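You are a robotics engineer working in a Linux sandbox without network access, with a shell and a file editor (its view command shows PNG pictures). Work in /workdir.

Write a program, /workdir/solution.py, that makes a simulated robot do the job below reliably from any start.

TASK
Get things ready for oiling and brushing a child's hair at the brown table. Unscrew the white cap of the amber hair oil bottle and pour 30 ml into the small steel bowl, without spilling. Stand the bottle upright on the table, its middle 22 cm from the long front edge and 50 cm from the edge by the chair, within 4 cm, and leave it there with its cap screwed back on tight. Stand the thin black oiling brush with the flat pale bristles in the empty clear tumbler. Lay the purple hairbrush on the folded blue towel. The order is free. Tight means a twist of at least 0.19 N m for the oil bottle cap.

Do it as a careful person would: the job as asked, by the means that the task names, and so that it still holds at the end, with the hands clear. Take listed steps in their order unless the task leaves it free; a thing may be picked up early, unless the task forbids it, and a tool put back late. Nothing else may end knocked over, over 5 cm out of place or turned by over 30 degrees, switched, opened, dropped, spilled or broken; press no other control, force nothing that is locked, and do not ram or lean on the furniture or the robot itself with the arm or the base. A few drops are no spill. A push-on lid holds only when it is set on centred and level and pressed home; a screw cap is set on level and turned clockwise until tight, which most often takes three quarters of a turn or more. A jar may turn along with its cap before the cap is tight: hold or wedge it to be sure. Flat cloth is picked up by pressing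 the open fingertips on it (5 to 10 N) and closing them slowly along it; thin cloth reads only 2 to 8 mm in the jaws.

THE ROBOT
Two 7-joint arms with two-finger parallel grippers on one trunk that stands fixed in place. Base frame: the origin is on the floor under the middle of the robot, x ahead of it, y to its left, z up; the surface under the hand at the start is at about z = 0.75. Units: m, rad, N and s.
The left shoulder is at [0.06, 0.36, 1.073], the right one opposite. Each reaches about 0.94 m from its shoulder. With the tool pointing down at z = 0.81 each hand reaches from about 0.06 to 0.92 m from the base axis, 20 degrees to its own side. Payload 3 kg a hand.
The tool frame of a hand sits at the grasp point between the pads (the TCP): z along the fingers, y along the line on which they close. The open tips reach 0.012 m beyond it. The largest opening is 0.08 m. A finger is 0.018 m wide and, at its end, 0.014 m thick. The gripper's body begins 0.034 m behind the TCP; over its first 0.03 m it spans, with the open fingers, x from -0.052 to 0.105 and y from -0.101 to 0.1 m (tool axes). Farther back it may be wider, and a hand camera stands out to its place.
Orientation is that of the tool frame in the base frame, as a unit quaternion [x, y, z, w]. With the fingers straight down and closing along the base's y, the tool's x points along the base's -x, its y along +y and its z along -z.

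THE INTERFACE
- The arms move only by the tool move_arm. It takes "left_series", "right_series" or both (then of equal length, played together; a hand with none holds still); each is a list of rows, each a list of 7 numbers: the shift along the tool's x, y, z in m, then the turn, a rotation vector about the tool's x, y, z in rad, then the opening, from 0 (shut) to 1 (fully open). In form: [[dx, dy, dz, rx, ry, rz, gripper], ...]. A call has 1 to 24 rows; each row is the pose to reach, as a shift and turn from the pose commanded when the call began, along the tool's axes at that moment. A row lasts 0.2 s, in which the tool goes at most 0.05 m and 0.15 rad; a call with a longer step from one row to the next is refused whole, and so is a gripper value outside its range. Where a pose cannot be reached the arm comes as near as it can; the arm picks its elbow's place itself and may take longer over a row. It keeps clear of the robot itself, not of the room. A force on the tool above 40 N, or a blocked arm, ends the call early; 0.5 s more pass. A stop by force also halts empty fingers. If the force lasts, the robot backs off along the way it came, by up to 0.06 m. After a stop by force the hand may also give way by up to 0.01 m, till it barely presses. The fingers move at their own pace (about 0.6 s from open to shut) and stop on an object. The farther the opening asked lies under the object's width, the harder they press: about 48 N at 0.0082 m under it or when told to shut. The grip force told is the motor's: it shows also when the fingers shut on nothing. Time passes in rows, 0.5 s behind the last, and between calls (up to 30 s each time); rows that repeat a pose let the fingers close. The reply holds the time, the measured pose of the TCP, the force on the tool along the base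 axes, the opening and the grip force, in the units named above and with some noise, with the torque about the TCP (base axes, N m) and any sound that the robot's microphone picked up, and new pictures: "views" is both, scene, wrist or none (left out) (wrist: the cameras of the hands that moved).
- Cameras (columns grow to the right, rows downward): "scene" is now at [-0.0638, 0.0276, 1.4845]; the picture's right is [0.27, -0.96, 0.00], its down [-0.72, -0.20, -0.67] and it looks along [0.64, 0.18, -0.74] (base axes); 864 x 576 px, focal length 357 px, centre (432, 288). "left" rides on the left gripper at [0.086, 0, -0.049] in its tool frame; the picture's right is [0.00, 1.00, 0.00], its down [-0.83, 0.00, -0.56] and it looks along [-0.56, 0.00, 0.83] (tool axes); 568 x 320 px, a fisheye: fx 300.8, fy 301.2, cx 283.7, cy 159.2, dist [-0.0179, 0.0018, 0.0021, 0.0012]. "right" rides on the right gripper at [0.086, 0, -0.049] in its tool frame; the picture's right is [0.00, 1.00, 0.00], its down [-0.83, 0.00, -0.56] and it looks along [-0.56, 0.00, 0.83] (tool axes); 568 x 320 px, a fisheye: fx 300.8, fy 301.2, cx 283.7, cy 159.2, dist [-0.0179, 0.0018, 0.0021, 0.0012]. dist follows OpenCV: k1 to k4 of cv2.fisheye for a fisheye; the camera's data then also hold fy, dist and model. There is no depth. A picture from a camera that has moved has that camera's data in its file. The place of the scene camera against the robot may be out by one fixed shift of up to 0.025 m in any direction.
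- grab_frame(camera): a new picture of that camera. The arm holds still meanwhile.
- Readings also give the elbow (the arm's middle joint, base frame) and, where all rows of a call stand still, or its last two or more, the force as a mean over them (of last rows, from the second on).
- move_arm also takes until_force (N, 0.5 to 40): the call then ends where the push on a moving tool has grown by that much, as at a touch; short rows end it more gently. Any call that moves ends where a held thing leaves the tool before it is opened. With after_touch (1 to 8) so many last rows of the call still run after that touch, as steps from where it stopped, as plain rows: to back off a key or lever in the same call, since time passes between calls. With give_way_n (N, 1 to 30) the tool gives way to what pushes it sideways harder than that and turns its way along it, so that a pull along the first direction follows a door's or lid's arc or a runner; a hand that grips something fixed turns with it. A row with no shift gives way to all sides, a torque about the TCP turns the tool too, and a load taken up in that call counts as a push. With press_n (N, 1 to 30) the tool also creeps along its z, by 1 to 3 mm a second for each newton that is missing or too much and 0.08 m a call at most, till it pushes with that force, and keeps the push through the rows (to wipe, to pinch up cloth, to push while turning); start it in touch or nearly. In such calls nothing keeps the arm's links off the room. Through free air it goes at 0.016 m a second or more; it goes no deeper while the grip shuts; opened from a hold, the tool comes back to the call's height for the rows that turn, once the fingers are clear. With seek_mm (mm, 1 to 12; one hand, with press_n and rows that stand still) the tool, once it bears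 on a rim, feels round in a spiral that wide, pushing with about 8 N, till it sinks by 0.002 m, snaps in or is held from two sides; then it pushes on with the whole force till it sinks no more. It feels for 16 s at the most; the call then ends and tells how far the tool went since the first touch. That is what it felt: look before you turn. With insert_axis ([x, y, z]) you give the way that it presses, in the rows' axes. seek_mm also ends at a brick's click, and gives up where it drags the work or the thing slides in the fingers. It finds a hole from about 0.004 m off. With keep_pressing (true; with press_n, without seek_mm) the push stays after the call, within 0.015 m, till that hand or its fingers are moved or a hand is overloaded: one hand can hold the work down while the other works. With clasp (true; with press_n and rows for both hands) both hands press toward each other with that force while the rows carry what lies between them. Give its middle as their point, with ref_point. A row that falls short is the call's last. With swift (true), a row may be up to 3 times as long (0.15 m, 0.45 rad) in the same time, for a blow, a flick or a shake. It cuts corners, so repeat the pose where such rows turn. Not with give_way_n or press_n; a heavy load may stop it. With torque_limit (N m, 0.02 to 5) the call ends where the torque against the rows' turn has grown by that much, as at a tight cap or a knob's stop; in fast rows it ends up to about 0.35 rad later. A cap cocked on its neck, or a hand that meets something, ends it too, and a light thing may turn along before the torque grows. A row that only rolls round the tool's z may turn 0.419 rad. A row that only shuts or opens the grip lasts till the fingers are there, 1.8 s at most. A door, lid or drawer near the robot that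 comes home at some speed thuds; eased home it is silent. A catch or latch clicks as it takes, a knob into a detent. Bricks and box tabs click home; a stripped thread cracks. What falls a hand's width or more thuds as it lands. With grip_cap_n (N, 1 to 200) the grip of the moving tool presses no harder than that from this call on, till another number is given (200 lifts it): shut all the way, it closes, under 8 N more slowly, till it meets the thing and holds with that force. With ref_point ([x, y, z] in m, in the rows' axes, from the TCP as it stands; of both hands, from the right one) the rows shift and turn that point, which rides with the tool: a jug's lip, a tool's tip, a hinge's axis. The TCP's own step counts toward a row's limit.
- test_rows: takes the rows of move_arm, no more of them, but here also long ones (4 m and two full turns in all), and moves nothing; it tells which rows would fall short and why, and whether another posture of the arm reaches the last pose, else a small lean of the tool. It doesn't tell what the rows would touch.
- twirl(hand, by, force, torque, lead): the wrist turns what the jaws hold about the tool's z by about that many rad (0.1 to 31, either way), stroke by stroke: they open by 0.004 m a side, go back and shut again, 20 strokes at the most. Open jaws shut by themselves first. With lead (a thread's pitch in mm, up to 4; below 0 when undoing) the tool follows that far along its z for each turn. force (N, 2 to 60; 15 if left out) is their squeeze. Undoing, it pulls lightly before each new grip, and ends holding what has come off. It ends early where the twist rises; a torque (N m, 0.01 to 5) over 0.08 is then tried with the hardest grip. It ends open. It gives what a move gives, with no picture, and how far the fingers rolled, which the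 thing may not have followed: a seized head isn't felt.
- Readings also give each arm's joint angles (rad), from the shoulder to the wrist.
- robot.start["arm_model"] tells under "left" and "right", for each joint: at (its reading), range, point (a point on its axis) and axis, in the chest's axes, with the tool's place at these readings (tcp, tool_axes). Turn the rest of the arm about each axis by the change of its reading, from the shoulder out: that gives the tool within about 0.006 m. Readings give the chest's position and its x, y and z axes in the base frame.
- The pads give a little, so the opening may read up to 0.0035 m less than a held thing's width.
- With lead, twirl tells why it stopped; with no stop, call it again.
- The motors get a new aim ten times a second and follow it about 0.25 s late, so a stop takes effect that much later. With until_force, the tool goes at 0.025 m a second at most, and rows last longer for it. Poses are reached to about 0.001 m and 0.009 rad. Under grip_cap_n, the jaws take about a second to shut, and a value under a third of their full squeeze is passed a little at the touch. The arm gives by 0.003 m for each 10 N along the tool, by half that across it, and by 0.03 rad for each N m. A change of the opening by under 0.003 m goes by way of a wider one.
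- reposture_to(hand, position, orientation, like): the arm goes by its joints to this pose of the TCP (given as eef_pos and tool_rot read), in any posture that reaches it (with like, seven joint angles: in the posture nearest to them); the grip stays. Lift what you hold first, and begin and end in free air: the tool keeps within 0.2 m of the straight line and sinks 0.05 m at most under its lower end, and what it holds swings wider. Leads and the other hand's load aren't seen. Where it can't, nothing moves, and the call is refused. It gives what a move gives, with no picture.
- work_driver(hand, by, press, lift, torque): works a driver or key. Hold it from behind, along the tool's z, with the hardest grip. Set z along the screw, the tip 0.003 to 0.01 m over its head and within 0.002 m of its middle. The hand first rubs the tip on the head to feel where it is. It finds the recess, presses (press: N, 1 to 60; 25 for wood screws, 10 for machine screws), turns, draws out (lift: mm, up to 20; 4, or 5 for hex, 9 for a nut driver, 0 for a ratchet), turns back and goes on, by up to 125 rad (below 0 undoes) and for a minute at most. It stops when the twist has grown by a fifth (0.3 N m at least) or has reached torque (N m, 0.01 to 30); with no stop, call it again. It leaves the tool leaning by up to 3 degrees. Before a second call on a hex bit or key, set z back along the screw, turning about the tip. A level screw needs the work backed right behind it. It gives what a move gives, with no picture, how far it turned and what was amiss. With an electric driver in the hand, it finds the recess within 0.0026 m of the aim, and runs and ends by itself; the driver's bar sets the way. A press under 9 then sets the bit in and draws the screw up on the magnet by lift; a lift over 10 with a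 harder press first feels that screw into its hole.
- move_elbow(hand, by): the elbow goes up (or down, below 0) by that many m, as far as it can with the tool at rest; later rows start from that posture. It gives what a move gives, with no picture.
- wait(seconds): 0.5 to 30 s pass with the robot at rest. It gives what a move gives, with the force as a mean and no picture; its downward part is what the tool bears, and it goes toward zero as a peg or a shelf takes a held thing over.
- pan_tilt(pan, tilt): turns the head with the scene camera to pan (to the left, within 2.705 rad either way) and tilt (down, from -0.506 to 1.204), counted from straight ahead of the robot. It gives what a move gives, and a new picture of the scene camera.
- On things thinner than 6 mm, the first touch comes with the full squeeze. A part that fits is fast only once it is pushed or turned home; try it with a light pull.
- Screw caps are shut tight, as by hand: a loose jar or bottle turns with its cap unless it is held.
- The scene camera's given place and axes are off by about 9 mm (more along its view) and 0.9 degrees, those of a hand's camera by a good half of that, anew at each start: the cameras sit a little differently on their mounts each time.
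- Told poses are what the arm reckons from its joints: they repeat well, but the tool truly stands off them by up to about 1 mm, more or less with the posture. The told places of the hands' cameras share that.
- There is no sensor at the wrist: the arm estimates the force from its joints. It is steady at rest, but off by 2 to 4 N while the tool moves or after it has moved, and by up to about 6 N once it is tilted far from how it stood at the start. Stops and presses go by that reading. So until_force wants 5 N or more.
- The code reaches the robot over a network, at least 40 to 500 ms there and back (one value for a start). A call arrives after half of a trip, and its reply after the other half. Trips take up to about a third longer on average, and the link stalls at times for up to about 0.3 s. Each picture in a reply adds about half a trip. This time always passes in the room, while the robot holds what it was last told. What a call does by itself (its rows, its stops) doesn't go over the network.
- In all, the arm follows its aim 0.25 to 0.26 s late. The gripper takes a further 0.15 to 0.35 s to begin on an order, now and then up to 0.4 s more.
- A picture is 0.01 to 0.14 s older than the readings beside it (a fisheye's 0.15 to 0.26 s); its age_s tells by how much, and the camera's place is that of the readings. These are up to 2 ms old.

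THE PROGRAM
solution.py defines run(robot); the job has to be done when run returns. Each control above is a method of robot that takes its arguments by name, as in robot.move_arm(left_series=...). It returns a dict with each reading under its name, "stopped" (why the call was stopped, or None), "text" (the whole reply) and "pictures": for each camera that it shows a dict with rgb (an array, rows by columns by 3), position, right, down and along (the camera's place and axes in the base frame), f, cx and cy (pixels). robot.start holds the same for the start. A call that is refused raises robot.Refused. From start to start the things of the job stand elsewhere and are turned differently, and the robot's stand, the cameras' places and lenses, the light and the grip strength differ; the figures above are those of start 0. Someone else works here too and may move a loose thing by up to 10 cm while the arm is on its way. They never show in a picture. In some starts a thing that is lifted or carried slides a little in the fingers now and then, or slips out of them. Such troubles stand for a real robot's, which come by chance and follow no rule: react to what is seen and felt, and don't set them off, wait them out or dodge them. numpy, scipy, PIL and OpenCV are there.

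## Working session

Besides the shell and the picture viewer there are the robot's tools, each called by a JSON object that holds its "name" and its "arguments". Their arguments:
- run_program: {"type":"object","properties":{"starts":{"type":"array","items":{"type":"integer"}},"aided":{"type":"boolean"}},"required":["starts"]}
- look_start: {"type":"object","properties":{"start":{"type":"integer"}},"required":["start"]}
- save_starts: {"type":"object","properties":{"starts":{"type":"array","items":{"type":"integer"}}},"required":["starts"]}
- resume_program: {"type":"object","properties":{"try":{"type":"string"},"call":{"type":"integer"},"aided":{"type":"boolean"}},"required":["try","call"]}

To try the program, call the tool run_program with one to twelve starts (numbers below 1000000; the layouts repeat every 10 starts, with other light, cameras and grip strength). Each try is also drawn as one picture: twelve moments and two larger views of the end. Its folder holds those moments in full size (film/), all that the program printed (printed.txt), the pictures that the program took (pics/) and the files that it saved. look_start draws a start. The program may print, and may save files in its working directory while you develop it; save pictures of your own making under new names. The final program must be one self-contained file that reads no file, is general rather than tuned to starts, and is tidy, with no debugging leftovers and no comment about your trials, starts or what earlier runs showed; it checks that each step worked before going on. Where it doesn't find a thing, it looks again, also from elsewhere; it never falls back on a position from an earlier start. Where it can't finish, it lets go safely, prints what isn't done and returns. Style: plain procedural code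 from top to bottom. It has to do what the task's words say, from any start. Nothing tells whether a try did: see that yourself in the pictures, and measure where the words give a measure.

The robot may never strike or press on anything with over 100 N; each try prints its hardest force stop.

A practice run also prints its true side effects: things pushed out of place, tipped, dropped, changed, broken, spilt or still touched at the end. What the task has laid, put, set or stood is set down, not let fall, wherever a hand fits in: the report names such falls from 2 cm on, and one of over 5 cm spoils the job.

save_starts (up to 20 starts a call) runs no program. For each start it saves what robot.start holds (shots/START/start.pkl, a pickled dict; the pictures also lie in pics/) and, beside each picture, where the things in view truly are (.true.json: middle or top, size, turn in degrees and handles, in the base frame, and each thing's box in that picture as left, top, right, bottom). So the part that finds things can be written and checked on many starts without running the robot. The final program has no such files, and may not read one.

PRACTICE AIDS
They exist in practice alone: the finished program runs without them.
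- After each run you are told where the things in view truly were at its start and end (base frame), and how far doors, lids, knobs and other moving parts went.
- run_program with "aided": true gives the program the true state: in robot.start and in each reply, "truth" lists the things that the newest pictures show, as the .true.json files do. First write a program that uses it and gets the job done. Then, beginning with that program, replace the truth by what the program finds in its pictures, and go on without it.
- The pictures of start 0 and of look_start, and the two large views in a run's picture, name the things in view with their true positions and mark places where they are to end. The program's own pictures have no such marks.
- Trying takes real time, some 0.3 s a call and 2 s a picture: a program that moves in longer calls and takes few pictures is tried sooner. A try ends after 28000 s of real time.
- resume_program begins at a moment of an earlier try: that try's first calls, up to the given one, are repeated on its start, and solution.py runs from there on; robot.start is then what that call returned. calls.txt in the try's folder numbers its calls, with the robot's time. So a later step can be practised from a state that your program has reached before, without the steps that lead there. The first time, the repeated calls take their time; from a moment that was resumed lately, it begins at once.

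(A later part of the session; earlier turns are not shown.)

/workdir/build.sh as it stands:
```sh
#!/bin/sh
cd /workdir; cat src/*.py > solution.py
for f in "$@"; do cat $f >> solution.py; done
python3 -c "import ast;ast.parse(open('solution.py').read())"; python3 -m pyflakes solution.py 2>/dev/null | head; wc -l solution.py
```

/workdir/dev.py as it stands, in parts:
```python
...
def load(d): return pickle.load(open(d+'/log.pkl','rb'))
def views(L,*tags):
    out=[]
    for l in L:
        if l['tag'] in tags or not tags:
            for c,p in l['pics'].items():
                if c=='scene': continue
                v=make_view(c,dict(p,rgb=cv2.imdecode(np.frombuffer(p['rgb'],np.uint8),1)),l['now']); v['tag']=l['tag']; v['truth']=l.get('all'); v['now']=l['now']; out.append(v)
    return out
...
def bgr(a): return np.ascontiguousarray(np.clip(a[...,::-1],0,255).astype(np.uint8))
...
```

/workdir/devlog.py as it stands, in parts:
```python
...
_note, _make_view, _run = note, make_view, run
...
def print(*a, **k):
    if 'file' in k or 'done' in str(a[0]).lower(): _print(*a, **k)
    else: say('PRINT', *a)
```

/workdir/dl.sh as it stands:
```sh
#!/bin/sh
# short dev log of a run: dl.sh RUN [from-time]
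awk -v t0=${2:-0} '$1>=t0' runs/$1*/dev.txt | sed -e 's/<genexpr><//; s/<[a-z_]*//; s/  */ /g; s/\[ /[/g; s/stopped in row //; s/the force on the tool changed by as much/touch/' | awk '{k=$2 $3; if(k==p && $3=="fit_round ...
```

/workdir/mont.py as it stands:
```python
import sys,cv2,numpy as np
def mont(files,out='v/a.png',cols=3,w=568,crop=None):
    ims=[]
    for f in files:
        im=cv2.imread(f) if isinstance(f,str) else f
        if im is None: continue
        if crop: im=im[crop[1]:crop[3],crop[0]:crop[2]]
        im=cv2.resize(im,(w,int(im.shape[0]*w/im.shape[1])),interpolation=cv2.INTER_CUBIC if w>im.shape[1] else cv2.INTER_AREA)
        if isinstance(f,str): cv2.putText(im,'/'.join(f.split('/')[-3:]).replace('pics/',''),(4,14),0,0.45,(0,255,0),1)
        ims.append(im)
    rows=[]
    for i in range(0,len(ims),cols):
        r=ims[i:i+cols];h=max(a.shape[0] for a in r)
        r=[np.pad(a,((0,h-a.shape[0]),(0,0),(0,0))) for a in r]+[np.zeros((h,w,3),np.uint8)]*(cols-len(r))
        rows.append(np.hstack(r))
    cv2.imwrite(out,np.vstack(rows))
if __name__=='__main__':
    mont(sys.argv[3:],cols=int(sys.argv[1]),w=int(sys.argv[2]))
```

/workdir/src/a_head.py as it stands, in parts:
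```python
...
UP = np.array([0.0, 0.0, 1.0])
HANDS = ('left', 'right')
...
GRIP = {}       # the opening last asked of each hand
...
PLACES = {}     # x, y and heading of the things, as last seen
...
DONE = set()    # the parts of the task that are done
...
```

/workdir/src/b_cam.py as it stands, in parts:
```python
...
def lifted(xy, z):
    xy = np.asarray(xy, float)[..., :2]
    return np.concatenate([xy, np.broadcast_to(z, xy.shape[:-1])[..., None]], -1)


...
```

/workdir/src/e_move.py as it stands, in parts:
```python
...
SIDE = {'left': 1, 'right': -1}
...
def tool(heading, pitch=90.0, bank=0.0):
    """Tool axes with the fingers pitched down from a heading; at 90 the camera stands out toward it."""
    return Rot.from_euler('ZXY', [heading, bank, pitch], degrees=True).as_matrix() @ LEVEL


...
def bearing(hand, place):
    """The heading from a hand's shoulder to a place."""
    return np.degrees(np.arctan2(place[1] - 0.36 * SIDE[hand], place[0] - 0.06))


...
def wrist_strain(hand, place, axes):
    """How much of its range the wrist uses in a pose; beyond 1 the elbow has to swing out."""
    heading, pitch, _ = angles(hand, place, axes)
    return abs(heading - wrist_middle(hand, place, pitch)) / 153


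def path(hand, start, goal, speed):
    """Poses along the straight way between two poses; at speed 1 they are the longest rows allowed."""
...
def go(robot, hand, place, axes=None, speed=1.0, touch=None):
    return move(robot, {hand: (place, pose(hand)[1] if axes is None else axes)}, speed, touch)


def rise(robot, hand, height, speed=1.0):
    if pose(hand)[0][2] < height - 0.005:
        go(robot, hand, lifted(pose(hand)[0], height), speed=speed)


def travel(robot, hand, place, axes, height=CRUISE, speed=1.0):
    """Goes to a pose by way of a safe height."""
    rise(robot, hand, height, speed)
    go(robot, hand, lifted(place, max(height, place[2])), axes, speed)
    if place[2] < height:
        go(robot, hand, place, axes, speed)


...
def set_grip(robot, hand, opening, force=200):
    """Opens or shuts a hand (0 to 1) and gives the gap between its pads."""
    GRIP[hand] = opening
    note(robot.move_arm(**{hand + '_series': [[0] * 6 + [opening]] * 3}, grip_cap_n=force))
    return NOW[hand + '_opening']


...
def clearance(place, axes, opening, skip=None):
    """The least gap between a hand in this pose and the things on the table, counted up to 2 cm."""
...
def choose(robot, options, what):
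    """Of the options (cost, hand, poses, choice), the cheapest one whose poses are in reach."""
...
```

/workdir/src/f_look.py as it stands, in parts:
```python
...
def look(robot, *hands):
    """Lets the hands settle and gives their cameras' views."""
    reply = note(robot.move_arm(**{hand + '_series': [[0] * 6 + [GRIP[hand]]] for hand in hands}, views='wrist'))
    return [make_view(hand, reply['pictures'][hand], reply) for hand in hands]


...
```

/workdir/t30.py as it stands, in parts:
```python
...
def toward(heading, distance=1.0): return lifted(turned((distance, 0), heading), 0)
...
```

View /workdir/runs/019_start3/film.png

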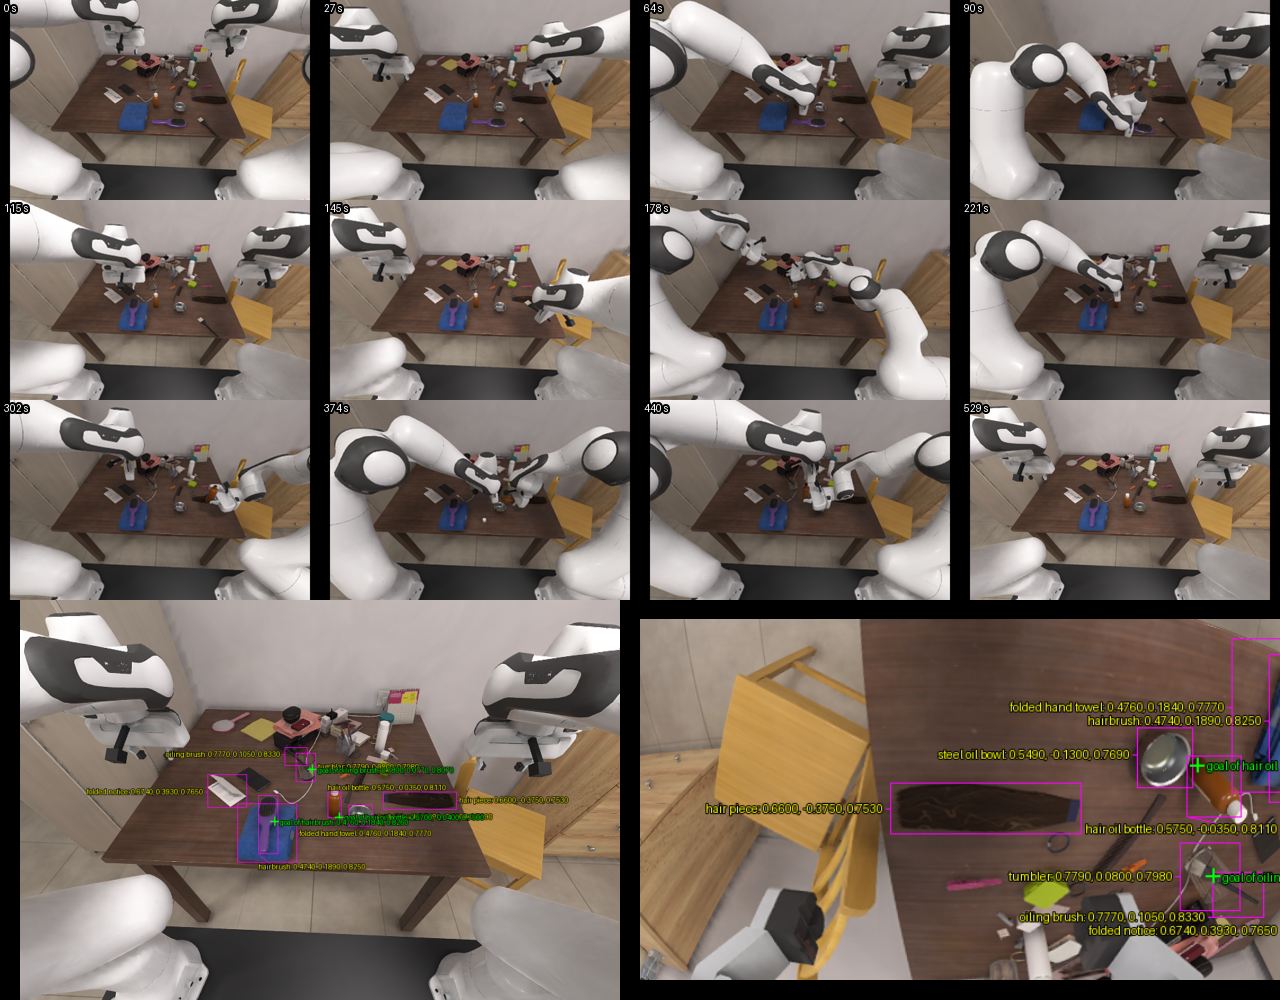

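```bash
cd /workdir && for s in 4 5; do W=110 ./dl.sh 019_start$s | grep -E "TROUBLE|PRINT|SOUND|read_oil|darkened|misfit" | awk '!/read_oil pour_until_enough 0.0/' | sed 's/read_oil pour_until_enough//' | tr '\n' ';'; echo; done
cat > x6.py <<'EOF'
def experiment(robot):
    _run(robot)
    if 'oil' not in DONE or 'bottle' not in DONE: return
    c=lifted(PLACES['bowl'],0.779); options=[]
    for hand in HANDS:
        for h in range(0,360,20):
            for s in (90,-90):
                p=c+toward(h+s,0.037); gap=clearance(p,tool(h),0.4,'bowl')
                if gap>0.004:
                    hh=100 if hand=='right' else 260
                    options.append((wrist_strain(hand,p,tool(h))-50*gap+(hand=='left'),hand,[(lifted(p,1.0),tool(h)),(p,tool(h))],(hand,h,s)))
    hand,h,s=choose(robot,options,'dump'); p=c+toward(h+s,0.037); GRIP[hand]=0.4
    travel(robot,hand,p+0.03*UP,tool(h),1.02); go(robot,hand,p,speed=0.3); set_grip(robot,hand,0,30)
    rise(robot,hand,0.97,speed=0.2); hh=bearing(hand,p)-SIDE[hand]*100; q=np.array([0.47,-0.2 if hand=='right' else 0.0,0.97])
    go(robot,hand,q,tool(hh),speed=0.25); go(robot,hand,q-0.08*UP,tool(hh,-20),speed=0.4); robot.wait(seconds=15); look(robot,hand)
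EOF
./build.sh devlog.py x6.py
```

```text
 30.4 PRINT Trouble: there is no clear way to the hairbrush; 30.4 TROUBLE there is no clear way to the hairbrush; 194.5 #25 darkened stand_oiling_brush 0.259 ; 352.2 #46  3.3 tilt 88.0 ; 353.8 #47  6.2 tilt 88.6 ; 355.3 #48  13.4 tilt 89.2 ; 356.8 #49  16.4 tilt 89.7 ; 358.3 #50  17.6 tilt 89.7 ; 359.8 #51  21.2 tilt 90.2 ; 361.3 #52  22.0 tilt 90.7 ; 362.7 #53  22.5 tilt 90.7 ; 364.2 #54  23.8 tilt 91.3 ; 368.9 #55  30.6 tilt 70.2 ; 544.9 #68 towel_misfit carry_hairbrush 0.00067 ;
 28.7 PRINT Trouble: there is no clear way to the hairbrush; 28.7 TROUBLE there is no clear way to the hairbrush; 182.8 #25 darkened stand_oiling_brush 0.273 ; 335.1 #47  1.0 tilt 88.0 ; 336.4 #48  2.3 tilt 88.5 ; 337.7 #49  5.2 tilt 89.1 ; 339.1 #50  10.6 tilt 89.0 ; 340.4 #51  12.3 tilt 90.0 ; 341.7 #52  15.7 tilt 89.9 ; 343.0 #53  17.2 tilt 90.4 ; 344.4 #54  20.8 tilt 90.5 ; 345.7 #55  19.9 tilt 91.0 ; 347.0 #56  20.3 tilt 91.6 ; 348.3 #57  23.3 tilt 91.6 ; 352.8 #58  29.2 tilt 70.2 ; 525.4 #71 towel_misfit carry_hairbrush 0.00026 ;
1648 solution.py
```

{"name": "run_program", "arguments": {"starts": [6,7,8], "aided": true}}

```text
start 6: the program ran to its end; ended at 921 s after 578 calls; force stops 0; side effects: oil bowl tipped; spilled 25 ml or g; oil bowl was pushed out of place; oil bowl is still touched; something was spilt; picture: runs/020_start6/film.png
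truly, at the start (base frame, m): hair oil bottle middle [0.492, 0.088, 0.811], turned 151.0 degrees; steel oil bowl middle [0.507, -0.214, 0.769], turned -78.0 degrees; table front strip top [0.478, 0.14, 0.75], turned -90.0 degrees; oiling brush middle [0.512, -0.378, 0.754], turned -9.0 degrees; tumbler middle [0.808, 0.182, 0.796], turned -58.0 degrees; hairbrush middle [0.385, -0.143, 0.77], turned -86.0 degrees; folded hand towel middle [0.458, 0.314, 0.777], turned -108.0 degrees; oil bottle cap middle [0.492, 0.088, 0.869], turned 151.0 degrees; hair piece middle [0.66, -0.325, 0.753], its own corners [[0.641, -0.185, 0.753], [0.621, -0.425, 0.753], [0.693, -0.465, 0.753], [0.679, -0.185, 0.753]], 100% lying open; charging plug middle [0.674, 0.245, 0.753], turned 141.0 degrees; hair band middle [0.725, -0.202, 0.752]; folded notice middle [0.673, 0.444, 0.765], its own corners [[0.59, 0.408, 0.75], [0.61, 0.392, 0.807], [0.711, 0.516, 0.807], [0.691, 0.533, 0.75]], 53% lying open; phone middle [0.746, 0.353, 0.754], turned 141.0 degrees
truly, at the end (base frame, m): hair oil bottle middle [0.569, 0.013, 0.811], turned 151.0 degrees; steel oil bowl middle [0.496, -0.174, 0.894], turned -126.0 degrees; table front strip top [0.478, 0.14, 0.75], turned -90.0 degrees; oiling brush middle [0.511, -0.383, 0.754], turned -7.0 degrees; tumbler middle [0.808, 0.182, 0.796], turned -58.0 degrees; hairbrush middle [0.461, 0.323, 0.825], turned -108.0 degrees; folded hand towel middle [0.458, 0.314, 0.777], turned -108.0 degrees; oil bottle cap middle [0.569, 0.013, 0.869], turned 62.0 degrees; hair piece middle [0.66, -0.325, 0.753], its own corners [[0.641, -0.185, 0.753], [0.621, -0.425, 0.753], [0.693, -0.465, 0.753], [0.679, -0.185, 0.753]], 100% lying open; hair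 band middle [0.725, -0.202, 0.752]; dressing comb middle [0.72, -0.078, 0.752], turned -19.0 degrees; pin box lid middle [0.828, -0.207, 0.774], turned to -0.0 degrees (shut 0.0, open 115.0); orange hair clip jaw middle [0.789, -0.037, 0.758], turned to -0.0 degrees (shut 0.0, open 26.0); pin box middle [0.828, -0.207, 0.76], turned -33.0 degrees; orange hair clip middle [0.788, -0.035, 0.751], turned -61.0 degrees; section clip jaw middle [0.82, -0.34, 0.758], turned to -0.0 degrees (shut 0.0, open 26.0)
truly, parts that move: pin box lid turns from 0 (shut) to 115 (open) degrees: -0 at the start, -0 to -0 on the way, -0 at the end; section clip jaw turns from 0 (shut) to 26 (open) degrees: -0 at the start, -0 to -0 on the way, -0 at the end; orange hair clip jaw turns from 0 (shut) to 26 (open) degrees: -0 at the start, -0 to -0 on the way, -0 at the end; card wallet flap turns from 0 (shut) to 170 (open) degrees: -0 at the start, -0 to -0 on the way, -0 at the end; trinket box lid turns from 0 (shut) to 105 (open) degrees: -0 at the start, -0 to -0 on the way, -0 at the end; radio tuning knob turns from 0 (shut) to 270 (open) degrees: 0 at the start, 0 to 0 on the way, 0 at the end; sticker booklet cover turns from 0 (shut) to 180 (open) degrees: -0 at the start, -0 to -0 on the way, -0 at the end
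Not done: the oiling brush is not in the tumbler

start 7: the program ran to its end; ended at 581 s after 320 calls; force stops 0; side effects: oil bowl tipped; spilled 25 ml or g; oil bowl was pushed out of place; oil bowl is still touched; something was spilt; picture: runs/020_start7/film.png
truly, at the start (base frame, m): hair oil bottle middle [0.511, -0.007, 0.811], turned -112.0 degrees; steel oil bowl middle [0.36, -0.246, 0.769], turned -2.0 degrees; table front strip top [0.428, 0.09, 0.75], turned -90.0 degrees; oiling brush middle [0.45, -0.352, 0.754], turned 90.0 degrees; tumbler middle [0.67, 0.103, 0.796], turned -100.0 degrees; hairbrush middle [0.381, -0.05, 0.77], turned -90.0 degrees; folded hand towel middle [0.391, 0.3, 0.777], turned 3.0 degrees; oil bottle cap middle [0.511, -0.007, 0.869], turned -112.0 degrees; charging plug middle [0.624, 0.195, 0.753], turned 141.0 degrees; hair piece middle [0.61, -0.375, 0.753], its own corners [[0.591, -0.235, 0.753], [0.571, -0.475, 0.753], [0.643, -0.515, 0.753], [0.629, -0.235, 0.753]], 100% lying open; hair band middle [0.675, -0.253, 0.752]; phone middle [0.696, 0.302, 0.754], turned 141.0 degrees; dressing comb middle [0.67, -0.128, 0.752], turned -20.0 degrees; folded notice middle [0.624, 0.393, 0.765], its own corners [[0.54, 0.358, 0.75], [0.56, 0.342, 0.807], [0.661, 0.466, 0.807], [0.641, 0.482, 0.75]], 53% lying open; pin box lid middle [0.778, -0.258, 0.774], turned to -0.0 degrees (shut 0.0, open 115.0); charging cable middle [0.801, 0.077, 0.762]
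truly, at the end (base frame, m): hair oil bottle middle [0.52, -0.037, 0.811], turned -85.0 degrees; steel oil bowl middle [0.495, -0.173, 0.895], turned -156.0 degrees; table front strip top [0.428, 0.09, 0.75], turned -90.0 degrees; oiling brush middle [0.669, 0.126, 0.832], turned -86.0 degrees; tumbler middle [0.67, 0.103, 0.796], turned -100.0 degrees; hairbrush middle [0.4, 0.294, 0.825], turned 5.0 degrees; folded hand towel middle [0.391, 0.3, 0.777], turned 3.0 degrees; oil bottle cap middle [0.52, -0.037, 0.869], turned -173.0 degrees; hair band middle [0.675, -0.253, 0.752]; dressing comb middle [0.67, -0.128, 0.752], turned -20.0 degrees; hair piece middle [0.61, -0.375, 0.753], its own corners [[0.591, -0.235, 0.753], [0.571, -0.475, 0.753], [0.643, -0.515, 0.753], [0.629, -0.235, 0.753]], 100% lying open; orange hair clip jaw middle [0.739, -0.087, 0.758], turned to -0.0 degrees (shut 0.0, open 26.0); orange hair clip middle [0.738, -0.085, 0.751], turned -61.0 degrees; pin box lid middle [0.778, -0.258, 0.774], turned to -0.0 degrees (shut 0.0, open 115.0); pin box middle [0.778, -0.257, 0.76], turned -34.0 degrees; hair band middle [0.795, -0.189, 0.752]
truly, parts that move: pin box lid turns from 0 (shut) to 115 (open) degrees: -0 at the start, -0 to -0 on the way, -0 at the end; orange hair clip jaw turns from 0 (shut) to 26 (open) degrees: -0 at the start, -0 to -0 on the way, -0 at the end; section clip jaw turns from 0 (shut) to 26 (open) degrees: -0 at the start, -0 to -0 on the way, -0 at the end; card wallet flap turns from 0 (shut) to 170 (open) degrees: -0 at the start, -0 to -0 on the way, -0 at the end; trinket box lid turns from 0 (shut) to 105 (open) degrees: -0 at the start, -0 to -0 on the way, -0 at the end; radio tuning knob turns from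 0 (shut) to 270 (open) degrees: 0 at the start, 0 to 0 on the way, 0 at the end; radio volume knob turns from 0 (shut) to 270 (open) degrees: 0 at the start, 0 to 0 on the way, 0 at the end
All done.

start 8: the program ran to its end; ended at 359 s after 250 calls; force stops 0; side effects: oil tipped; oil is still touched; picture: runs/020_start8/film.png
truly, at the start (base frame, m): hair oil bottle middle [0.537, -0.007, 0.811], turned -4.0 degrees; steel oil bowl middle [0.331, -0.27, 0.769], turned 73.0 degrees; table front strip top [0.428, 0.14, 0.75], turned -90.0 degrees; oiling brush middle [0.498, -0.328, 0.754], turned 67.0 degrees; tumbler middle [0.716, 0.161, 0.796], turned 5.0 degrees; hairbrush middle [0.384, -0.011, 0.77], turned -77.0 degrees; folded hand towel middle [0.402, 0.279, 0.777], turned 66.0 degrees; oil bottle cap middle [0.537, -0.007, 0.869], turned -4.0 degrees; charging plug middle [0.624, 0.245, 0.753], turned 141.0 degrees; phone middle [0.696, 0.352, 0.754], turned 141.0 degrees; folded notice middle [0.624, 0.443, 0.765], its own corners [[0.54, 0.408, 0.75], [0.56, 0.392, 0.807], [0.661, 0.516, 0.807], [0.641, 0.532, 0.75]], 53% lying open; hair piece middle [0.61, -0.325, 0.753], its own corners [[0.591, -0.185, 0.753], [0.571, -0.425, 0.753], [0.643, -0.465, 0.753], [0.629, -0.185, 0.753]], 100% lying open; charging cable middle [0.801, 0.127, 0.762]; section clip jaw middle [0.77, -0.34, 0.758], turned to -0.0 degrees (shut 0.0, open 26.0); hair band middle [0.675, -0.203, 0.752]; talc bottle cap middle [0.922, -0.203, 0.889], turned -36.0 degrees
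truly, at the end (base frame, m): hair oil bottle middle [0.35, -0.332, 0.829], turned 13.0 degrees; steel oil bowl middle [0.331, -0.27, 0.769], turned 73.0 degrees; table front strip top [0.428, 0.14, 0.75], turned -90.0 degrees; oiling brush middle [0.499, -0.325, 0.754], turned 67.0 degrees; hairbrush middle [0.407, 0.281, 0.825], turned -113.0 degrees; folded hand towel middle [0.402, 0.279, 0.777], turned 66.0 degrees; hair piece middle [0.61, -0.325, 0.753], its own corners [[0.591, -0.185, 0.753], [0.571, -0.425, 0.753], [0.643, -0.465, 0.753], [0.629, -0.185, 0.753]], 100% lying open; hair band crimp middle [0.675, -0.219, 0.753], turned -90.0 degrees; hair band middle [0.675, -0.203, 0.752]; oil bottle cap middle [0.53, 0.054, 0.761], turned 177.0 degrees; section clip jaw middle [0.77, -0.34, 0.758], turned to -0.0 degrees (shut 0.0, open 26.0); section clip middle [0.77, -0.335, 0.751], turned -86.0 degrees; dressing comb middle [0.67, -0.078, 0.752], turned -20.0 degrees; pin box lid middle [0.778, -0.208, 0.774], turned to -0.0 degrees (shut 0.0, open 115.0)
truly, parts that move: section clip jaw turns from 0 (shut) to 26 (open) degrees: -0 at the start, -0 to -0 on the way, -0 at the end; pin box lid turns from 0 (shut) to 115 (open) degrees: -0 at the start, -0 to -0 on the way, -0 at the end; card wallet flap turns from 0 (shut) to 170 (open) degrees: -0 at the start, -0 to -0 on the way, -0 at the end; orange hair clip jaw turns from 0 (shut) to 26 (open) degrees: -0 at the start, -0 to -0 on the way, -0 at the end; trinket box lid turns from 0 (shut) to 105 (open) degrees: -0 at the start, -0 to -0 on the way, -0 at the end; radio tuning knob turns from 0 (shut) to 270 (open) degrees: 0 at the start, 0 to 0 on the way, 0 at the end
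Not done: the oiling brush is not in the tumbler; the oil is not poured; the cap is not screwed on; the bottle is not on its place
```

```bash
cd /workdir; for s in 6 7 8; do echo == $s; W=125 ./dl.sh 020_start$s | grep -E "TROUBLE|PRINT|SOUND|read_oil|darkened|misfit|set_grip pick_up" | awk '!/read_oil pour_until_enough 0.0/ && !/PRINT Trouble:/' | sed 's/read_oil pour_until_enough//' | tr '\n' ';'; echo; done
```

```text
== 6
 59.3 #11 set_grip pick_up left 0.00 -> 0.0254 42.2N ; 67.6 #12 towel_misfit carry_hairbrush 0.00003 ; 98.9 #16 set_grip pick_up right 0.00 -> 0.0128 9.6N ; 100.0 #16 set_grip pick_up right 0.00 -> 0.0124 19.7N ; 112.7 TROUBLE there is no clear way to the tumbler; 314.6 #56  2.1 tilt 88.9 ; 315.5 #57  3.0 tilt 88.9 ; 316.4 #58  4.5 tilt 89.4 ; 317.3 #59  6.1 tilt 89.4 ; 318.1 #60  6.6 tilt 90.0 ; 319.0 #61  14.5 tilt 90.0 ; 319.9 #62  14.2 tilt 90.0 ; 320.8 #63  16.4 tilt 90.0 ; 321.6 #64  15.7 tilt 90.9 ; 322.5 #65  19.1 tilt 90.9 ; 323.4 #66  19.5 tilt 90.9 ; 324.3 #67  20.8 tilt 91.4 ; 325.1 #68  19.5 tilt 91.4 ; 326.0 #69  21.2 tilt 91.4 ; 326.9 #70  21.2 tilt 92.0 ; 327.8 #71  21.6 tilt 92.0 ; 328.6 #72  22.9 tilt 92.6 ; 329.5 #73  24.7 tilt 92.6 ; 333.3 #74  30.2 tilt 70.1 ; 478.5 #86 set_grip pick_up right 0.00 -> 0.0130 9.0N ; 479.6 #86 set_grip pick_up right 0.00 -> 0.0124 18.9N ; 492.3 TROUBLE there is no clear way to the tumbler; 564.7 #99 set_grip pick_up right 0.00 -> 0.0131 5.2N ; 565.8 #99 set_grip pick_up right 0.00 -> 0.0126 18.2N ; 578.7 TROUBLE there is no clear way to the tumbler; 652.8 #112 set_grip pick_up right 0.00 -> 0.0131 5.6N ; 653.9 #112 set_grip pick_up right 0.00 -> 0.0126 18.2N ; 667.8 TROUBLE there is no clear way to the tumbler; 740.8 #125 set_grip pick_up right 0.00 -> 0.0130 9.5N ; 741.9 #125 set_grip pick_up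 right 0.00 -> 0.0126 19.5N ; 755.2 TROUBLE there is no clear way to the tumbler; 828.2 #138 set_grip pick_up right 0.00 -> 0.0130 8.9N ; 829.3 #138 set_grip pick_up right 0.00 -> 0.0124 19.7N ; 842.4 TROUBLE there is no clear way to the tumbler;
== 7
 59.1 #11 set_grip pick_up left 0.00 -> 0.0267 35.0N ; 68.4 #12 towel_misfit carry_hairbrush 0.00066 ; 100.2 #16 set_grip pick_up right 0.00 -> 0.0130 8.7N ; 101.5 #16 set_grip pick_up right 0.00 -> 0.0127 19.7N ; 156.8 #20 darkened stand_oiling_brush 0.223 ; 181.9 TROUBLE 6 (left hand): the held thing left the tool; the commanded pose is now the measured one; 370.0 #57  1.0 tilt 87.7 ; 371.1 #58  2.6 tilt 88.7 ; 372.1 #59  4.0 tilt 89.3 ; 373.2 #60  9.9 tilt 89.2 ; 374.3 #61  13.1 tilt 89.2 ; 375.4 #62  14.9 tilt 89.9 ; 376.4 #63  14.9 tilt 90.3 ; 377.5 #64  19.1 tilt 90.4 ; 378.6 #65  19.1 tilt 90.4 ; 379.7 #66  19.5 tilt 90.9 ; 380.7 #67  21.2 tilt 90.9 ; 381.8 #68  22.0 tilt 91.5 ; 382.9 #69  22.5 tilt 92.0 ; 383.9 #70  22.9 tilt 92.0 ; 385.0 #71  25.1 tilt 92.0 ; 389.3 #72  31.6 tilt 69.8 ;
== 8
 57.5 #11 set_grip pick_up left 0.00 -> 0.0247 44.1N ; 65.2 #12 towel_misfit carry_hairbrush 0.00035 ; 97.3 #16 set_grip pick_up right 0.00 -> 0.0129 6.1N ; 98.5 #16 set_grip pick_up right 0.00 -> 0.0123 20.0N ; 102.4 TROUBLE 6 (right hand): the held thing left the tool; the commanded pose is now the measured one; 286.9 TROUBLE the left hand did not get to its goal; 289.2 PRINT Trouble while letting go: the bottle is still open; 289.9 PRINT Trouble while letting go: the left hand did not get to its goal; 292.1 PRINT Trouble while letting go: the left hand did not get to its goal; 293.3 TROUBLE the left hand did not get to its goal; 295.6 PRINT Trouble while letting go: the bottle is still open; 296.3 PRINT Trouble while letting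 go: the left hand did not get to its goal; 298.7 PRINT Trouble while letting go: the left hand did not get to its goal; 299.9 TROUBLE the left hand did not get to its goal; 302.2 PRINT Trouble while letting go: the bottle is still open; 302.9 PRINT Trouble while letting go: the left hand did not get to its goal; 305.3 PRINT Trouble while letting go: the left hand did not get to its goal; 306.5 TROUBLE the left hand did not get to its goal; 308.8 PRINT Trouble while letting go: the bottle is still open; 309.6 PRINT Trouble while letting go: the left hand did not get to its goal; 311.9 PRINT Trouble while letting go: the left hand did not get to its goal; 313.3 TROUBLE the left hand did not get to its goal; 315.6 PRINT Trouble while letting go: the bottle is still open; 316.3 PRINT Trouble while letting go: the left hand did not get to its goal; 318.6 PRINT Trouble while letting go: the left hand did not get to its goal; 319.9 TROUBLE the left hand did not get to its goal; 322.2 PRINT Trouble while letting go: the bottle is still open; 322.9 PRINT Trouble while letting go: the left hand did not get to its goal; 325.3 PRINT Trouble while letting go: the left hand did not get to its goal; 326.5 TROUBLE the left hand did not get to its goal; 328.8 PRINT Trouble while letting go: the bottle is still open; 329.6 PRINT Trouble while letting go: the left hand did not get to its goal; 331.9 PRINT Trouble while letting go: the left hand did not get to its goal; 333.1 TROUBLE the left hand did not get to its goal; 335.4 PRINT Trouble while letting go: the bottle is still open; 336.1 PRINT Trouble while letting go: the left hand did not get to its goal; 338.5 PRINT Trouble while letting go: the left hand did not get to its goal; 339.7 TROUBLE the left hand did not get to its goal; 342.0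 PRINT Trouble while letting go: the bottle is still open; 342.9 PRINT Trouble while letting go: the left hand did not get to its goal; 345.3 PRINT Trouble while letting go: the left hand did not get to its goal; 346.6 TROUBLE the left hand did not get to its goal; 348.9 PRINT Trouble while letting go: the bottle is still open; 349.7 PRINT Trouble while letting go: the left hand did not get to its goal; 352.2 PRINT Trouble while letting go: the left hand did not get to its goal; 353.4 TROUBLE the left hand did not get to its goal; 355.7 PRINT Trouble while letting go: the bottle is still open; 356.5 PRINT Trouble while letting go: the left hand did not get to its goal; 358.8 PRINT Trouble while letting go: the left hand did not get to its goal;
```

```bash
cd /workdir && W=190 ./dl.sh 020_start8 100 | head -60 | cut -c1-190 | grep -v "match find"; grep -n "28[0-9]\.\|27[0-9]\.\|26[0-9]\." runs/020_start8/calls.txt | head -30 | cut -c1-200; python3 - <<'EOF'
import pickle,numpy as np
for r in ('020_start6','020_start7'):
    L=pickle.load(open('/workdir/runs/%s/log.pkl'%r,'rb')); print(r,len(L),L[-1]['tag'])
EOF
```

```text
 102.4 STOP pick_up 6 (right hand): the held thing left the tool; the comma [] [0.4497, 0.4201, 1.1] [0.4753, -0.3818, 0.9403]
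 102.4 PRINT Trouble: 6 (right hand): the held thing left the tool; the commanded pose is now the measured one
 102.4 TROUBLE 6 (right hand): the held thing left the tool; the commanded pose is now the measured one
 137.1 #26 choose heading_at the bottle 100 of 13 
 149.1 #27 match look_again bottle [0.537 -0.005 0. ] 0.89 err [-0. 2.] 4 
 150.9 #28 match look_again bottle [0.537 -0.004 0. ] 0.70 err [-0. 3.] 4 
 158.5 #30 fit_round fit_bottle [0.5367 -0.0066 0.8689] tilt [-0. 0.] q 0.71 err [-0.3 0.4 -0.1] 
 163.5 #30 lower grip_top False z 0.8729 aim 0.8729 
 165.1 #30 set_grip grip_top left 0.00 -> 0.0239 43.7N 
 178.9 #30 set_grip pass_bottle right 0.00 -> 0.0422 43.0N 
 189.1 #32 fit_round fit_bottle [0.4893 -0.02 1.0338] tilt [-0. 0.4] q 0.52 err [-0.7 0. -0.2] 
 195.0 #32 lower grip_top False z 1.0379 aim 1.0377 
 196.6 #32 set_grip grip_top left 0.00 -> 0.0239 43.8N 
 226.5 STOP unscrew_cap it has come off its thread and is still held ['rolled: -5.428'] [0.4897, -0.0203, 1.0461] [0.4887, -0.0157, 0.9472]
 239.1 #33 bare_spot cap_spot [0.53 0.055] 
 239.9 #33 choose heading_at the cap 100 of 13 
 250.1 STOP lower 22 (left hand): the force on the tool changed by as muc [] [0.5308, 0.0551, 0.7639] [0.4889, -0.2049, 0.9473]
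 250.1 #33 lower set_cap_down True z 0.7639 aim 0.7600 
 255.8 #33 choose set_up_pouring the bowl 105 of 6 
 259.0 #33 choose set_up_pouring look into the bowl (array([0.3118, -0.1946, 0.9171]), array([-255., 98., 0.])) of 6 
 262.4 #34 match look_again bowl [0.332 -0.268 0. ] 0.72 err [1. 2.] -73 
 266.9 #35 match look_again bowl [0.333 -0.268 0. ] 0.70 err [2. 2.] -73 
 269.1 #36 read_oil pour_until_enough 0.0 tilt 69.8 
 271.8 #37 read_oil pour_until_enough 0.0 tilt 80.8 
 272.7 #38 read_oil pour_until_enough 0.0 tilt 81.4 
 274.8 #39 read_oil pour_until_enough 0.0 tilt 81.9 
 275.6 #40 read_oil pour_until_enough 0.0 tilt 82.4 
 276.5 #41 read_oil pour_until_enough 0.0 tilt 83.0 
 277.4 #42 read_oil pour_until_enough 0.0 tilt 82.9 
 278.3 #43 read_oil pour_until_enough 0.0 tilt 82.9 
 279.2 #44 read_oil pour_until_enough 0.0 tilt 82.9 
 280.0 #45 read_oil pour_until_enough 0.0 tilt 82.9 
 280.9 #46 read_oil pour_until_enough 0.0 tilt 82.9 
 281.8 #47 read_oil pour_until_enough 0.0 tilt 82.9 
 282.7 #48 read_oil pour_until_enough 0.0 tilt 82.9 
 283.6 #49 read_oil pour_until_enough 0.0 tilt 82.9 
 284.5 #50 read_oil pour_until_enough 0.0 tilt 82.9 
 285.4 PRINT Trouble: the right hand did not get to its goal
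 286.1 PRINT Trouble: the left hand did not get to its goal
 286.9 PRINT Trouble: the left hand did not get to its goal
 286.9 TROUBLE the left hand did not get to its goal
 287.6 PRINT Trouble: the left hand did not get to its goal
 288.4 PRINT Trouble: the left hand did not get to its goal
 289.2 PRINT Trouble: the left hand did not get to its goal
 289.2 PRINT Trouble while letting go: the bottle is still open
 289.9 PRINT Trouble while letting go: the left hand did not get to its goal
 292.1 PRINT Trouble while letting go: the left hand did not get to its goal
 293.3 PRINT Trouble: the left hand did not get to its goal
 293.3 TROUBLE the left hand did not get to its goal
 294.1 PRINT Trouble: the left hand did not get to its goal
 294.8 PRINT Trouble: the left hand did not get to its goal
 295.6 PRINT Trouble: the left hand did not get to its goal
 295.6 PRINT Trouble while letting go: the bottle is still open
 296.3 PRINT Trouble while letting go: the left hand did not get to its goal
 298.7 PRINT Trouble while letting go: the left hand did not get to its goal
134:134 261.6 s move_arm
135:135 262.4 s move_arm
136:136 264.6 s move_arm
137:137 264.6 s test_rows
138:138 266.2 s move_arm
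139:139 266.9 s move_arm
140:140 267.1 s test_rows
141:141 269.1 s wait
142:142 269.2 s grab_frame
143:143 271.0 s move_arm
144:144 271.8 s move_arm
145:145 271.8 s grab_frame
146:146 272.7 s move_arm
147:147 272.7 s grab_frame
148:148 274.8 s move_arm
149:149 274.8 s grab_frame
150:150 275.6 s move_arm
151:151 275.7 s grab_frame
152:152 276.5 s move_arm
153:153 276.6 s grab_frame
154:154 277.4 s move_arm
155:155 277.5 s grab_frame
156:156 278.3 s move_arm
157:157 278.3 s grab_frame
158:158 279.2 s move_arm
159:159 279.2 s grab_frame
160:160 280.0 s move_arm
161:161 280.1 s grab_frame
162:162 280.9 s move_arm
163:163 281.0 s grab_frame
020_start6 141 experiment
020_start7 84 experiment
```

View /workdir/runs/020_start8/film.png

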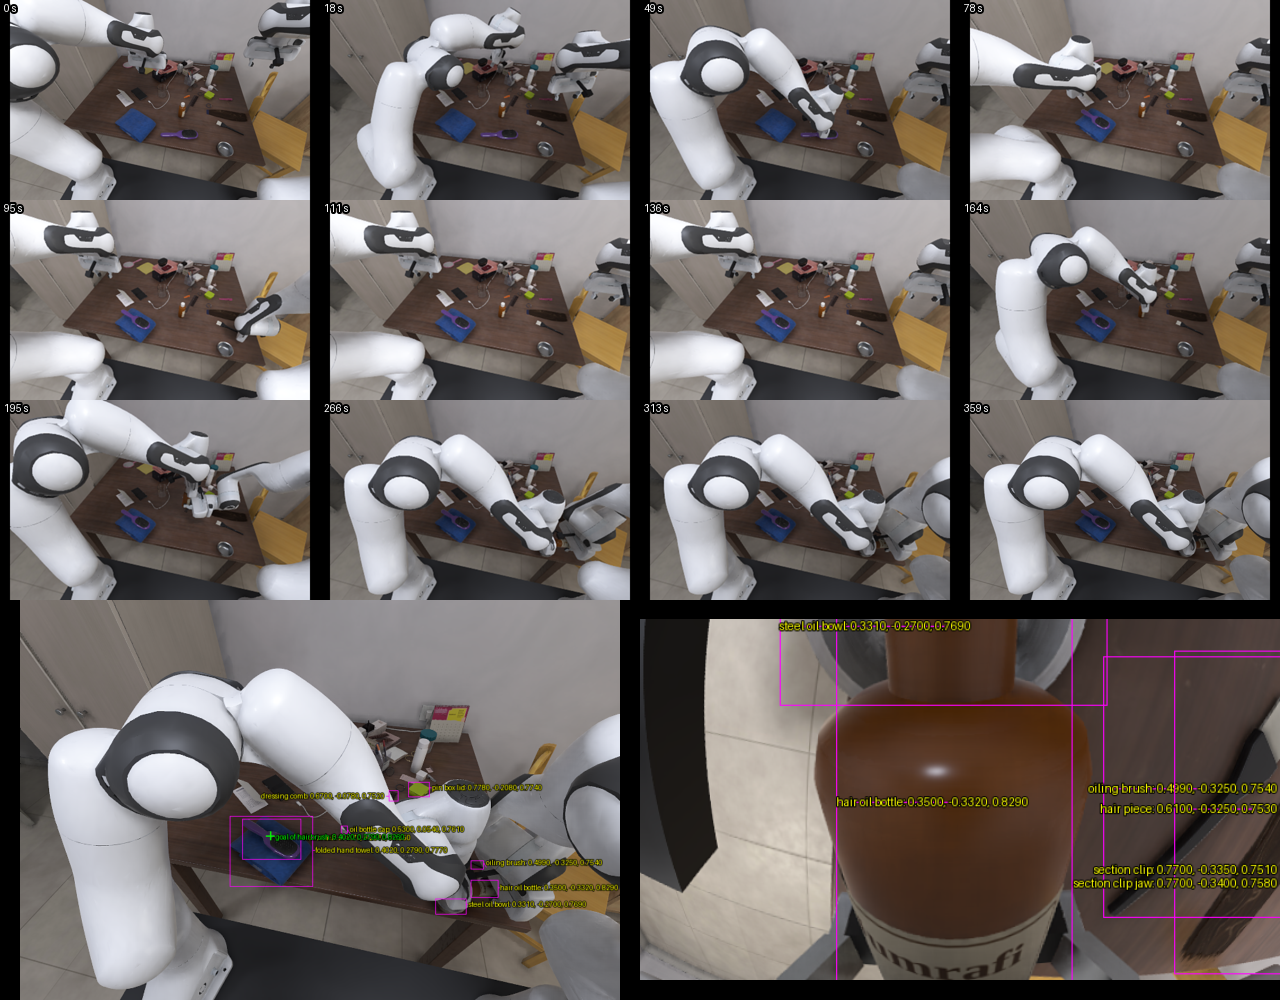

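```bash
cd /workdir && python3 - <<'EOF'
import pickle,numpy as np
np.set_printoptions(precision=3,suppress=True,linewidth=200)
L=pickle.load(open('/workdir/runs/020_start8/log.pkl','rb'))
for i in (34,35,36,37,38,39,41,42,50):
    n=L[i]['now']; print(i,np.array(n['right_joint angles']),np.array(n['right_elbow']),np.array(n['right_eef_pos']))
print(np.array(n['left_joint angles']),n['left_elbow'],n['left_eef_pos'])
L=pickle.load(open('/workdir/runs/020_start7/log.pkl','rb'))
for i in (48,52,71):
    n=L[i]['now']; print(i,np.array(n['right_joint angles']),np.array(n['right_elbow']),np.array(n['right_eef_pos']))
s=pickle.load(open('shots/0/start.pkl','rb')); print([j['range'] for j in s['arm_model']['right']['joints']] if 'joints' in s['arm_model']['right'] else s['arm_model']['right'].keys())
EOF
cat kin.py | head -40; python3 - <<'EOF'
import sys; sys.path.insert(0,'/workdir')
from dev import *
ims=[]
for r in ('020_start6','020_start7'):
    L=load('/workdir/runs/'+r); k=[i for i,l in enumerate(L) if l['tag'].startswith('read_oil')][-1]
    ims+=[bgr(v['rgb']) for v in views([L[k],L[-1]])]
mont(ims,cols=2,w=700)
EOF
```

```text
34 [-0.824 -0.091  0.374  2.672  0.639  1.216  0.415] [ 0.114 -0.374  1.395] [ 0.368 -0.406  0.908]
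35 [-0.618 -0.066  0.592  2.911  0.796  0.534  0.539] [ 0.125 -0.35   1.393] [ 0.355 -0.356  0.827]
36 [-0.618 -0.066  0.592  2.911  0.796  0.534  0.539] [ 0.125 -0.35   1.393] [ 0.355 -0.356  0.827]
37 [-0.586 -0.063  0.663  2.967  0.674  0.319  0.733] [ 0.126 -0.343  1.392] [ 0.357 -0.359  0.822]
38 [-0.597 -0.059  0.665  2.964  0.623  0.319  0.766] [ 0.127 -0.344  1.392] [ 0.359 -0.36   0.822]
39 [-1.323 -0.284  1.515  2.92   1.079  0.489  0.473] [ 0.119 -0.258  1.378] [ 0.357 -0.359  0.822]
41 [-1.342 -0.283  1.546  2.922  1.077  0.466  0.485] [ 0.121 -0.257  1.377] [ 0.358 -0.36   0.821]
42 [-1.34  -0.283  1.546  2.922  1.077  0.466  0.485] [ 0.121 -0.257  1.377] [ 0.357 -0.36   0.821]
50 [-1.34  -0.283  1.546  2.922  1.077  0.464  0.485] [ 0.121 -0.257  1.377] [ 0.357 -0.36   0.821]
[ 0.819  0.347  0.326  2.093 -0.15   0.592 -0.072] [0.1641, 0.2099, 1.344] [0.3123, -0.195, 0.917]
48 [0.045 0.009 0.077 2.913 0.508 0.267 0.941] [ 0.145 -0.35   1.388] [ 0.384 -0.335  0.82 ]
52 [-0.771  0.017  0.874  2.932  0.29   0.216  1.126] [ 0.146 -0.356  1.388] [ 0.384 -0.335  0.819]
71 [-0.78  -0.059  0.899  2.958  0.052  0.216  1.381] [ 0.129 -0.337  1.391] [ 0.383 -0.335  0.829]
dict_keys(['at', 'range', 'point', 'axis', 'slides', 'tcp', 'tool_axes'])
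import numpy as np, pickle
from scipy.spatial.transform import Rotation as Rot
S=pickle.load(open('/workdir/shots/0/start.pkl','rb'))
def mk(S,h):
    m=S['arm_model'][h]
    c=np.array(S['chest position'])
    return dict(at=np.array(m['at']),rng=np.array(m['range']),pt=np.array(m['point'])+c,ax=np.array(m['axis'])/np.linalg.norm(m['axis'],axis=1)[:,None],tcp=np.array(m['tcp'])+c,R=Rot.from_matrix(np.array(m['tool_axes']).T).as_matrix())
M={h:mk(S,h) for h in('left','right')}
def rodr(a,t):
    K=np.array([[0,-a[2],a[1]],[a[2],0,-a[0]],[-a[1],a[0],0]])
    return np.eye(3)+np.sin(t)*K+(1-np.cos(t))*K@K
def fk(h,q):
    m=M[h];R=np.eye(3);t=np.zeros(3);P=[];A=[]
    for i in range(7):
        p=R@m['pt'][i]+t;a=R@m['ax'][i];P.append(p);A.append(a)
        Ri=rodr(a,q[i]-m['at'][i]);R=Ri@R;t=Ri@(t-p)+p
    return R@m['tcp']+t,R@m['R'],np.array(P),np.array(A)
def ik(h,p,R,q0,it=150,null=0.05):
    m=M[h];q=np.array(q0,float);mid=m['rng'].mean(1);half=np.diff(m['rng'],axis=1)[:,0]/2
    for k in range(it):
        x,Rx,P,A=fk(h,q)
        e=np.r_[p-x,0.3*Rot.from_matrix(R@Rx.T).as_rotvec()]
        J=np.vstack([np.cross(A,x-P).T,0.3*A.T])
        Ji=J.T@np.linalg.inv(J@J.T+1e-4*np.eye(6))
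        dq=Ji@e
        if k<it-10:
            u=(q-mid)/half
            dq+=(np.eye(7)-Ji@J)@(-null*(u**5*4+0.1*u))
        dq*=min(1,0.3/(np.abs(dq).max()+1e-9))
        q=np.clip(q+dq,m['rng'][:,0],m['rng'][:,1])
    return q,np.linalg.norm(e),np.minimum(q-m['rng'][:,0],m['rng'][:,1]-q).min()
def tool(az,pitch):
    z=np.array([np.cos(az)*np.cos(pitch),np.sin(az)*np.cos(pitch),-np.sin(pitch)])
    x=np.array([np.cos(az)*np.sin(pitch),np.sin(az)*np.sin(pitch),np.cos(pitch)])
    return np.c_[x,np.cross(z,x),z]
if __name__=='__main__':
    np.set_printoptions(precision=2,suppress=True,linewidth=200)
    rng=np.random.default_rng(0)
    for h,azs in (('left',[0,-30,-60,-90,-120]),('right',[0,30,60,90,120])):
      for az in azs:
```

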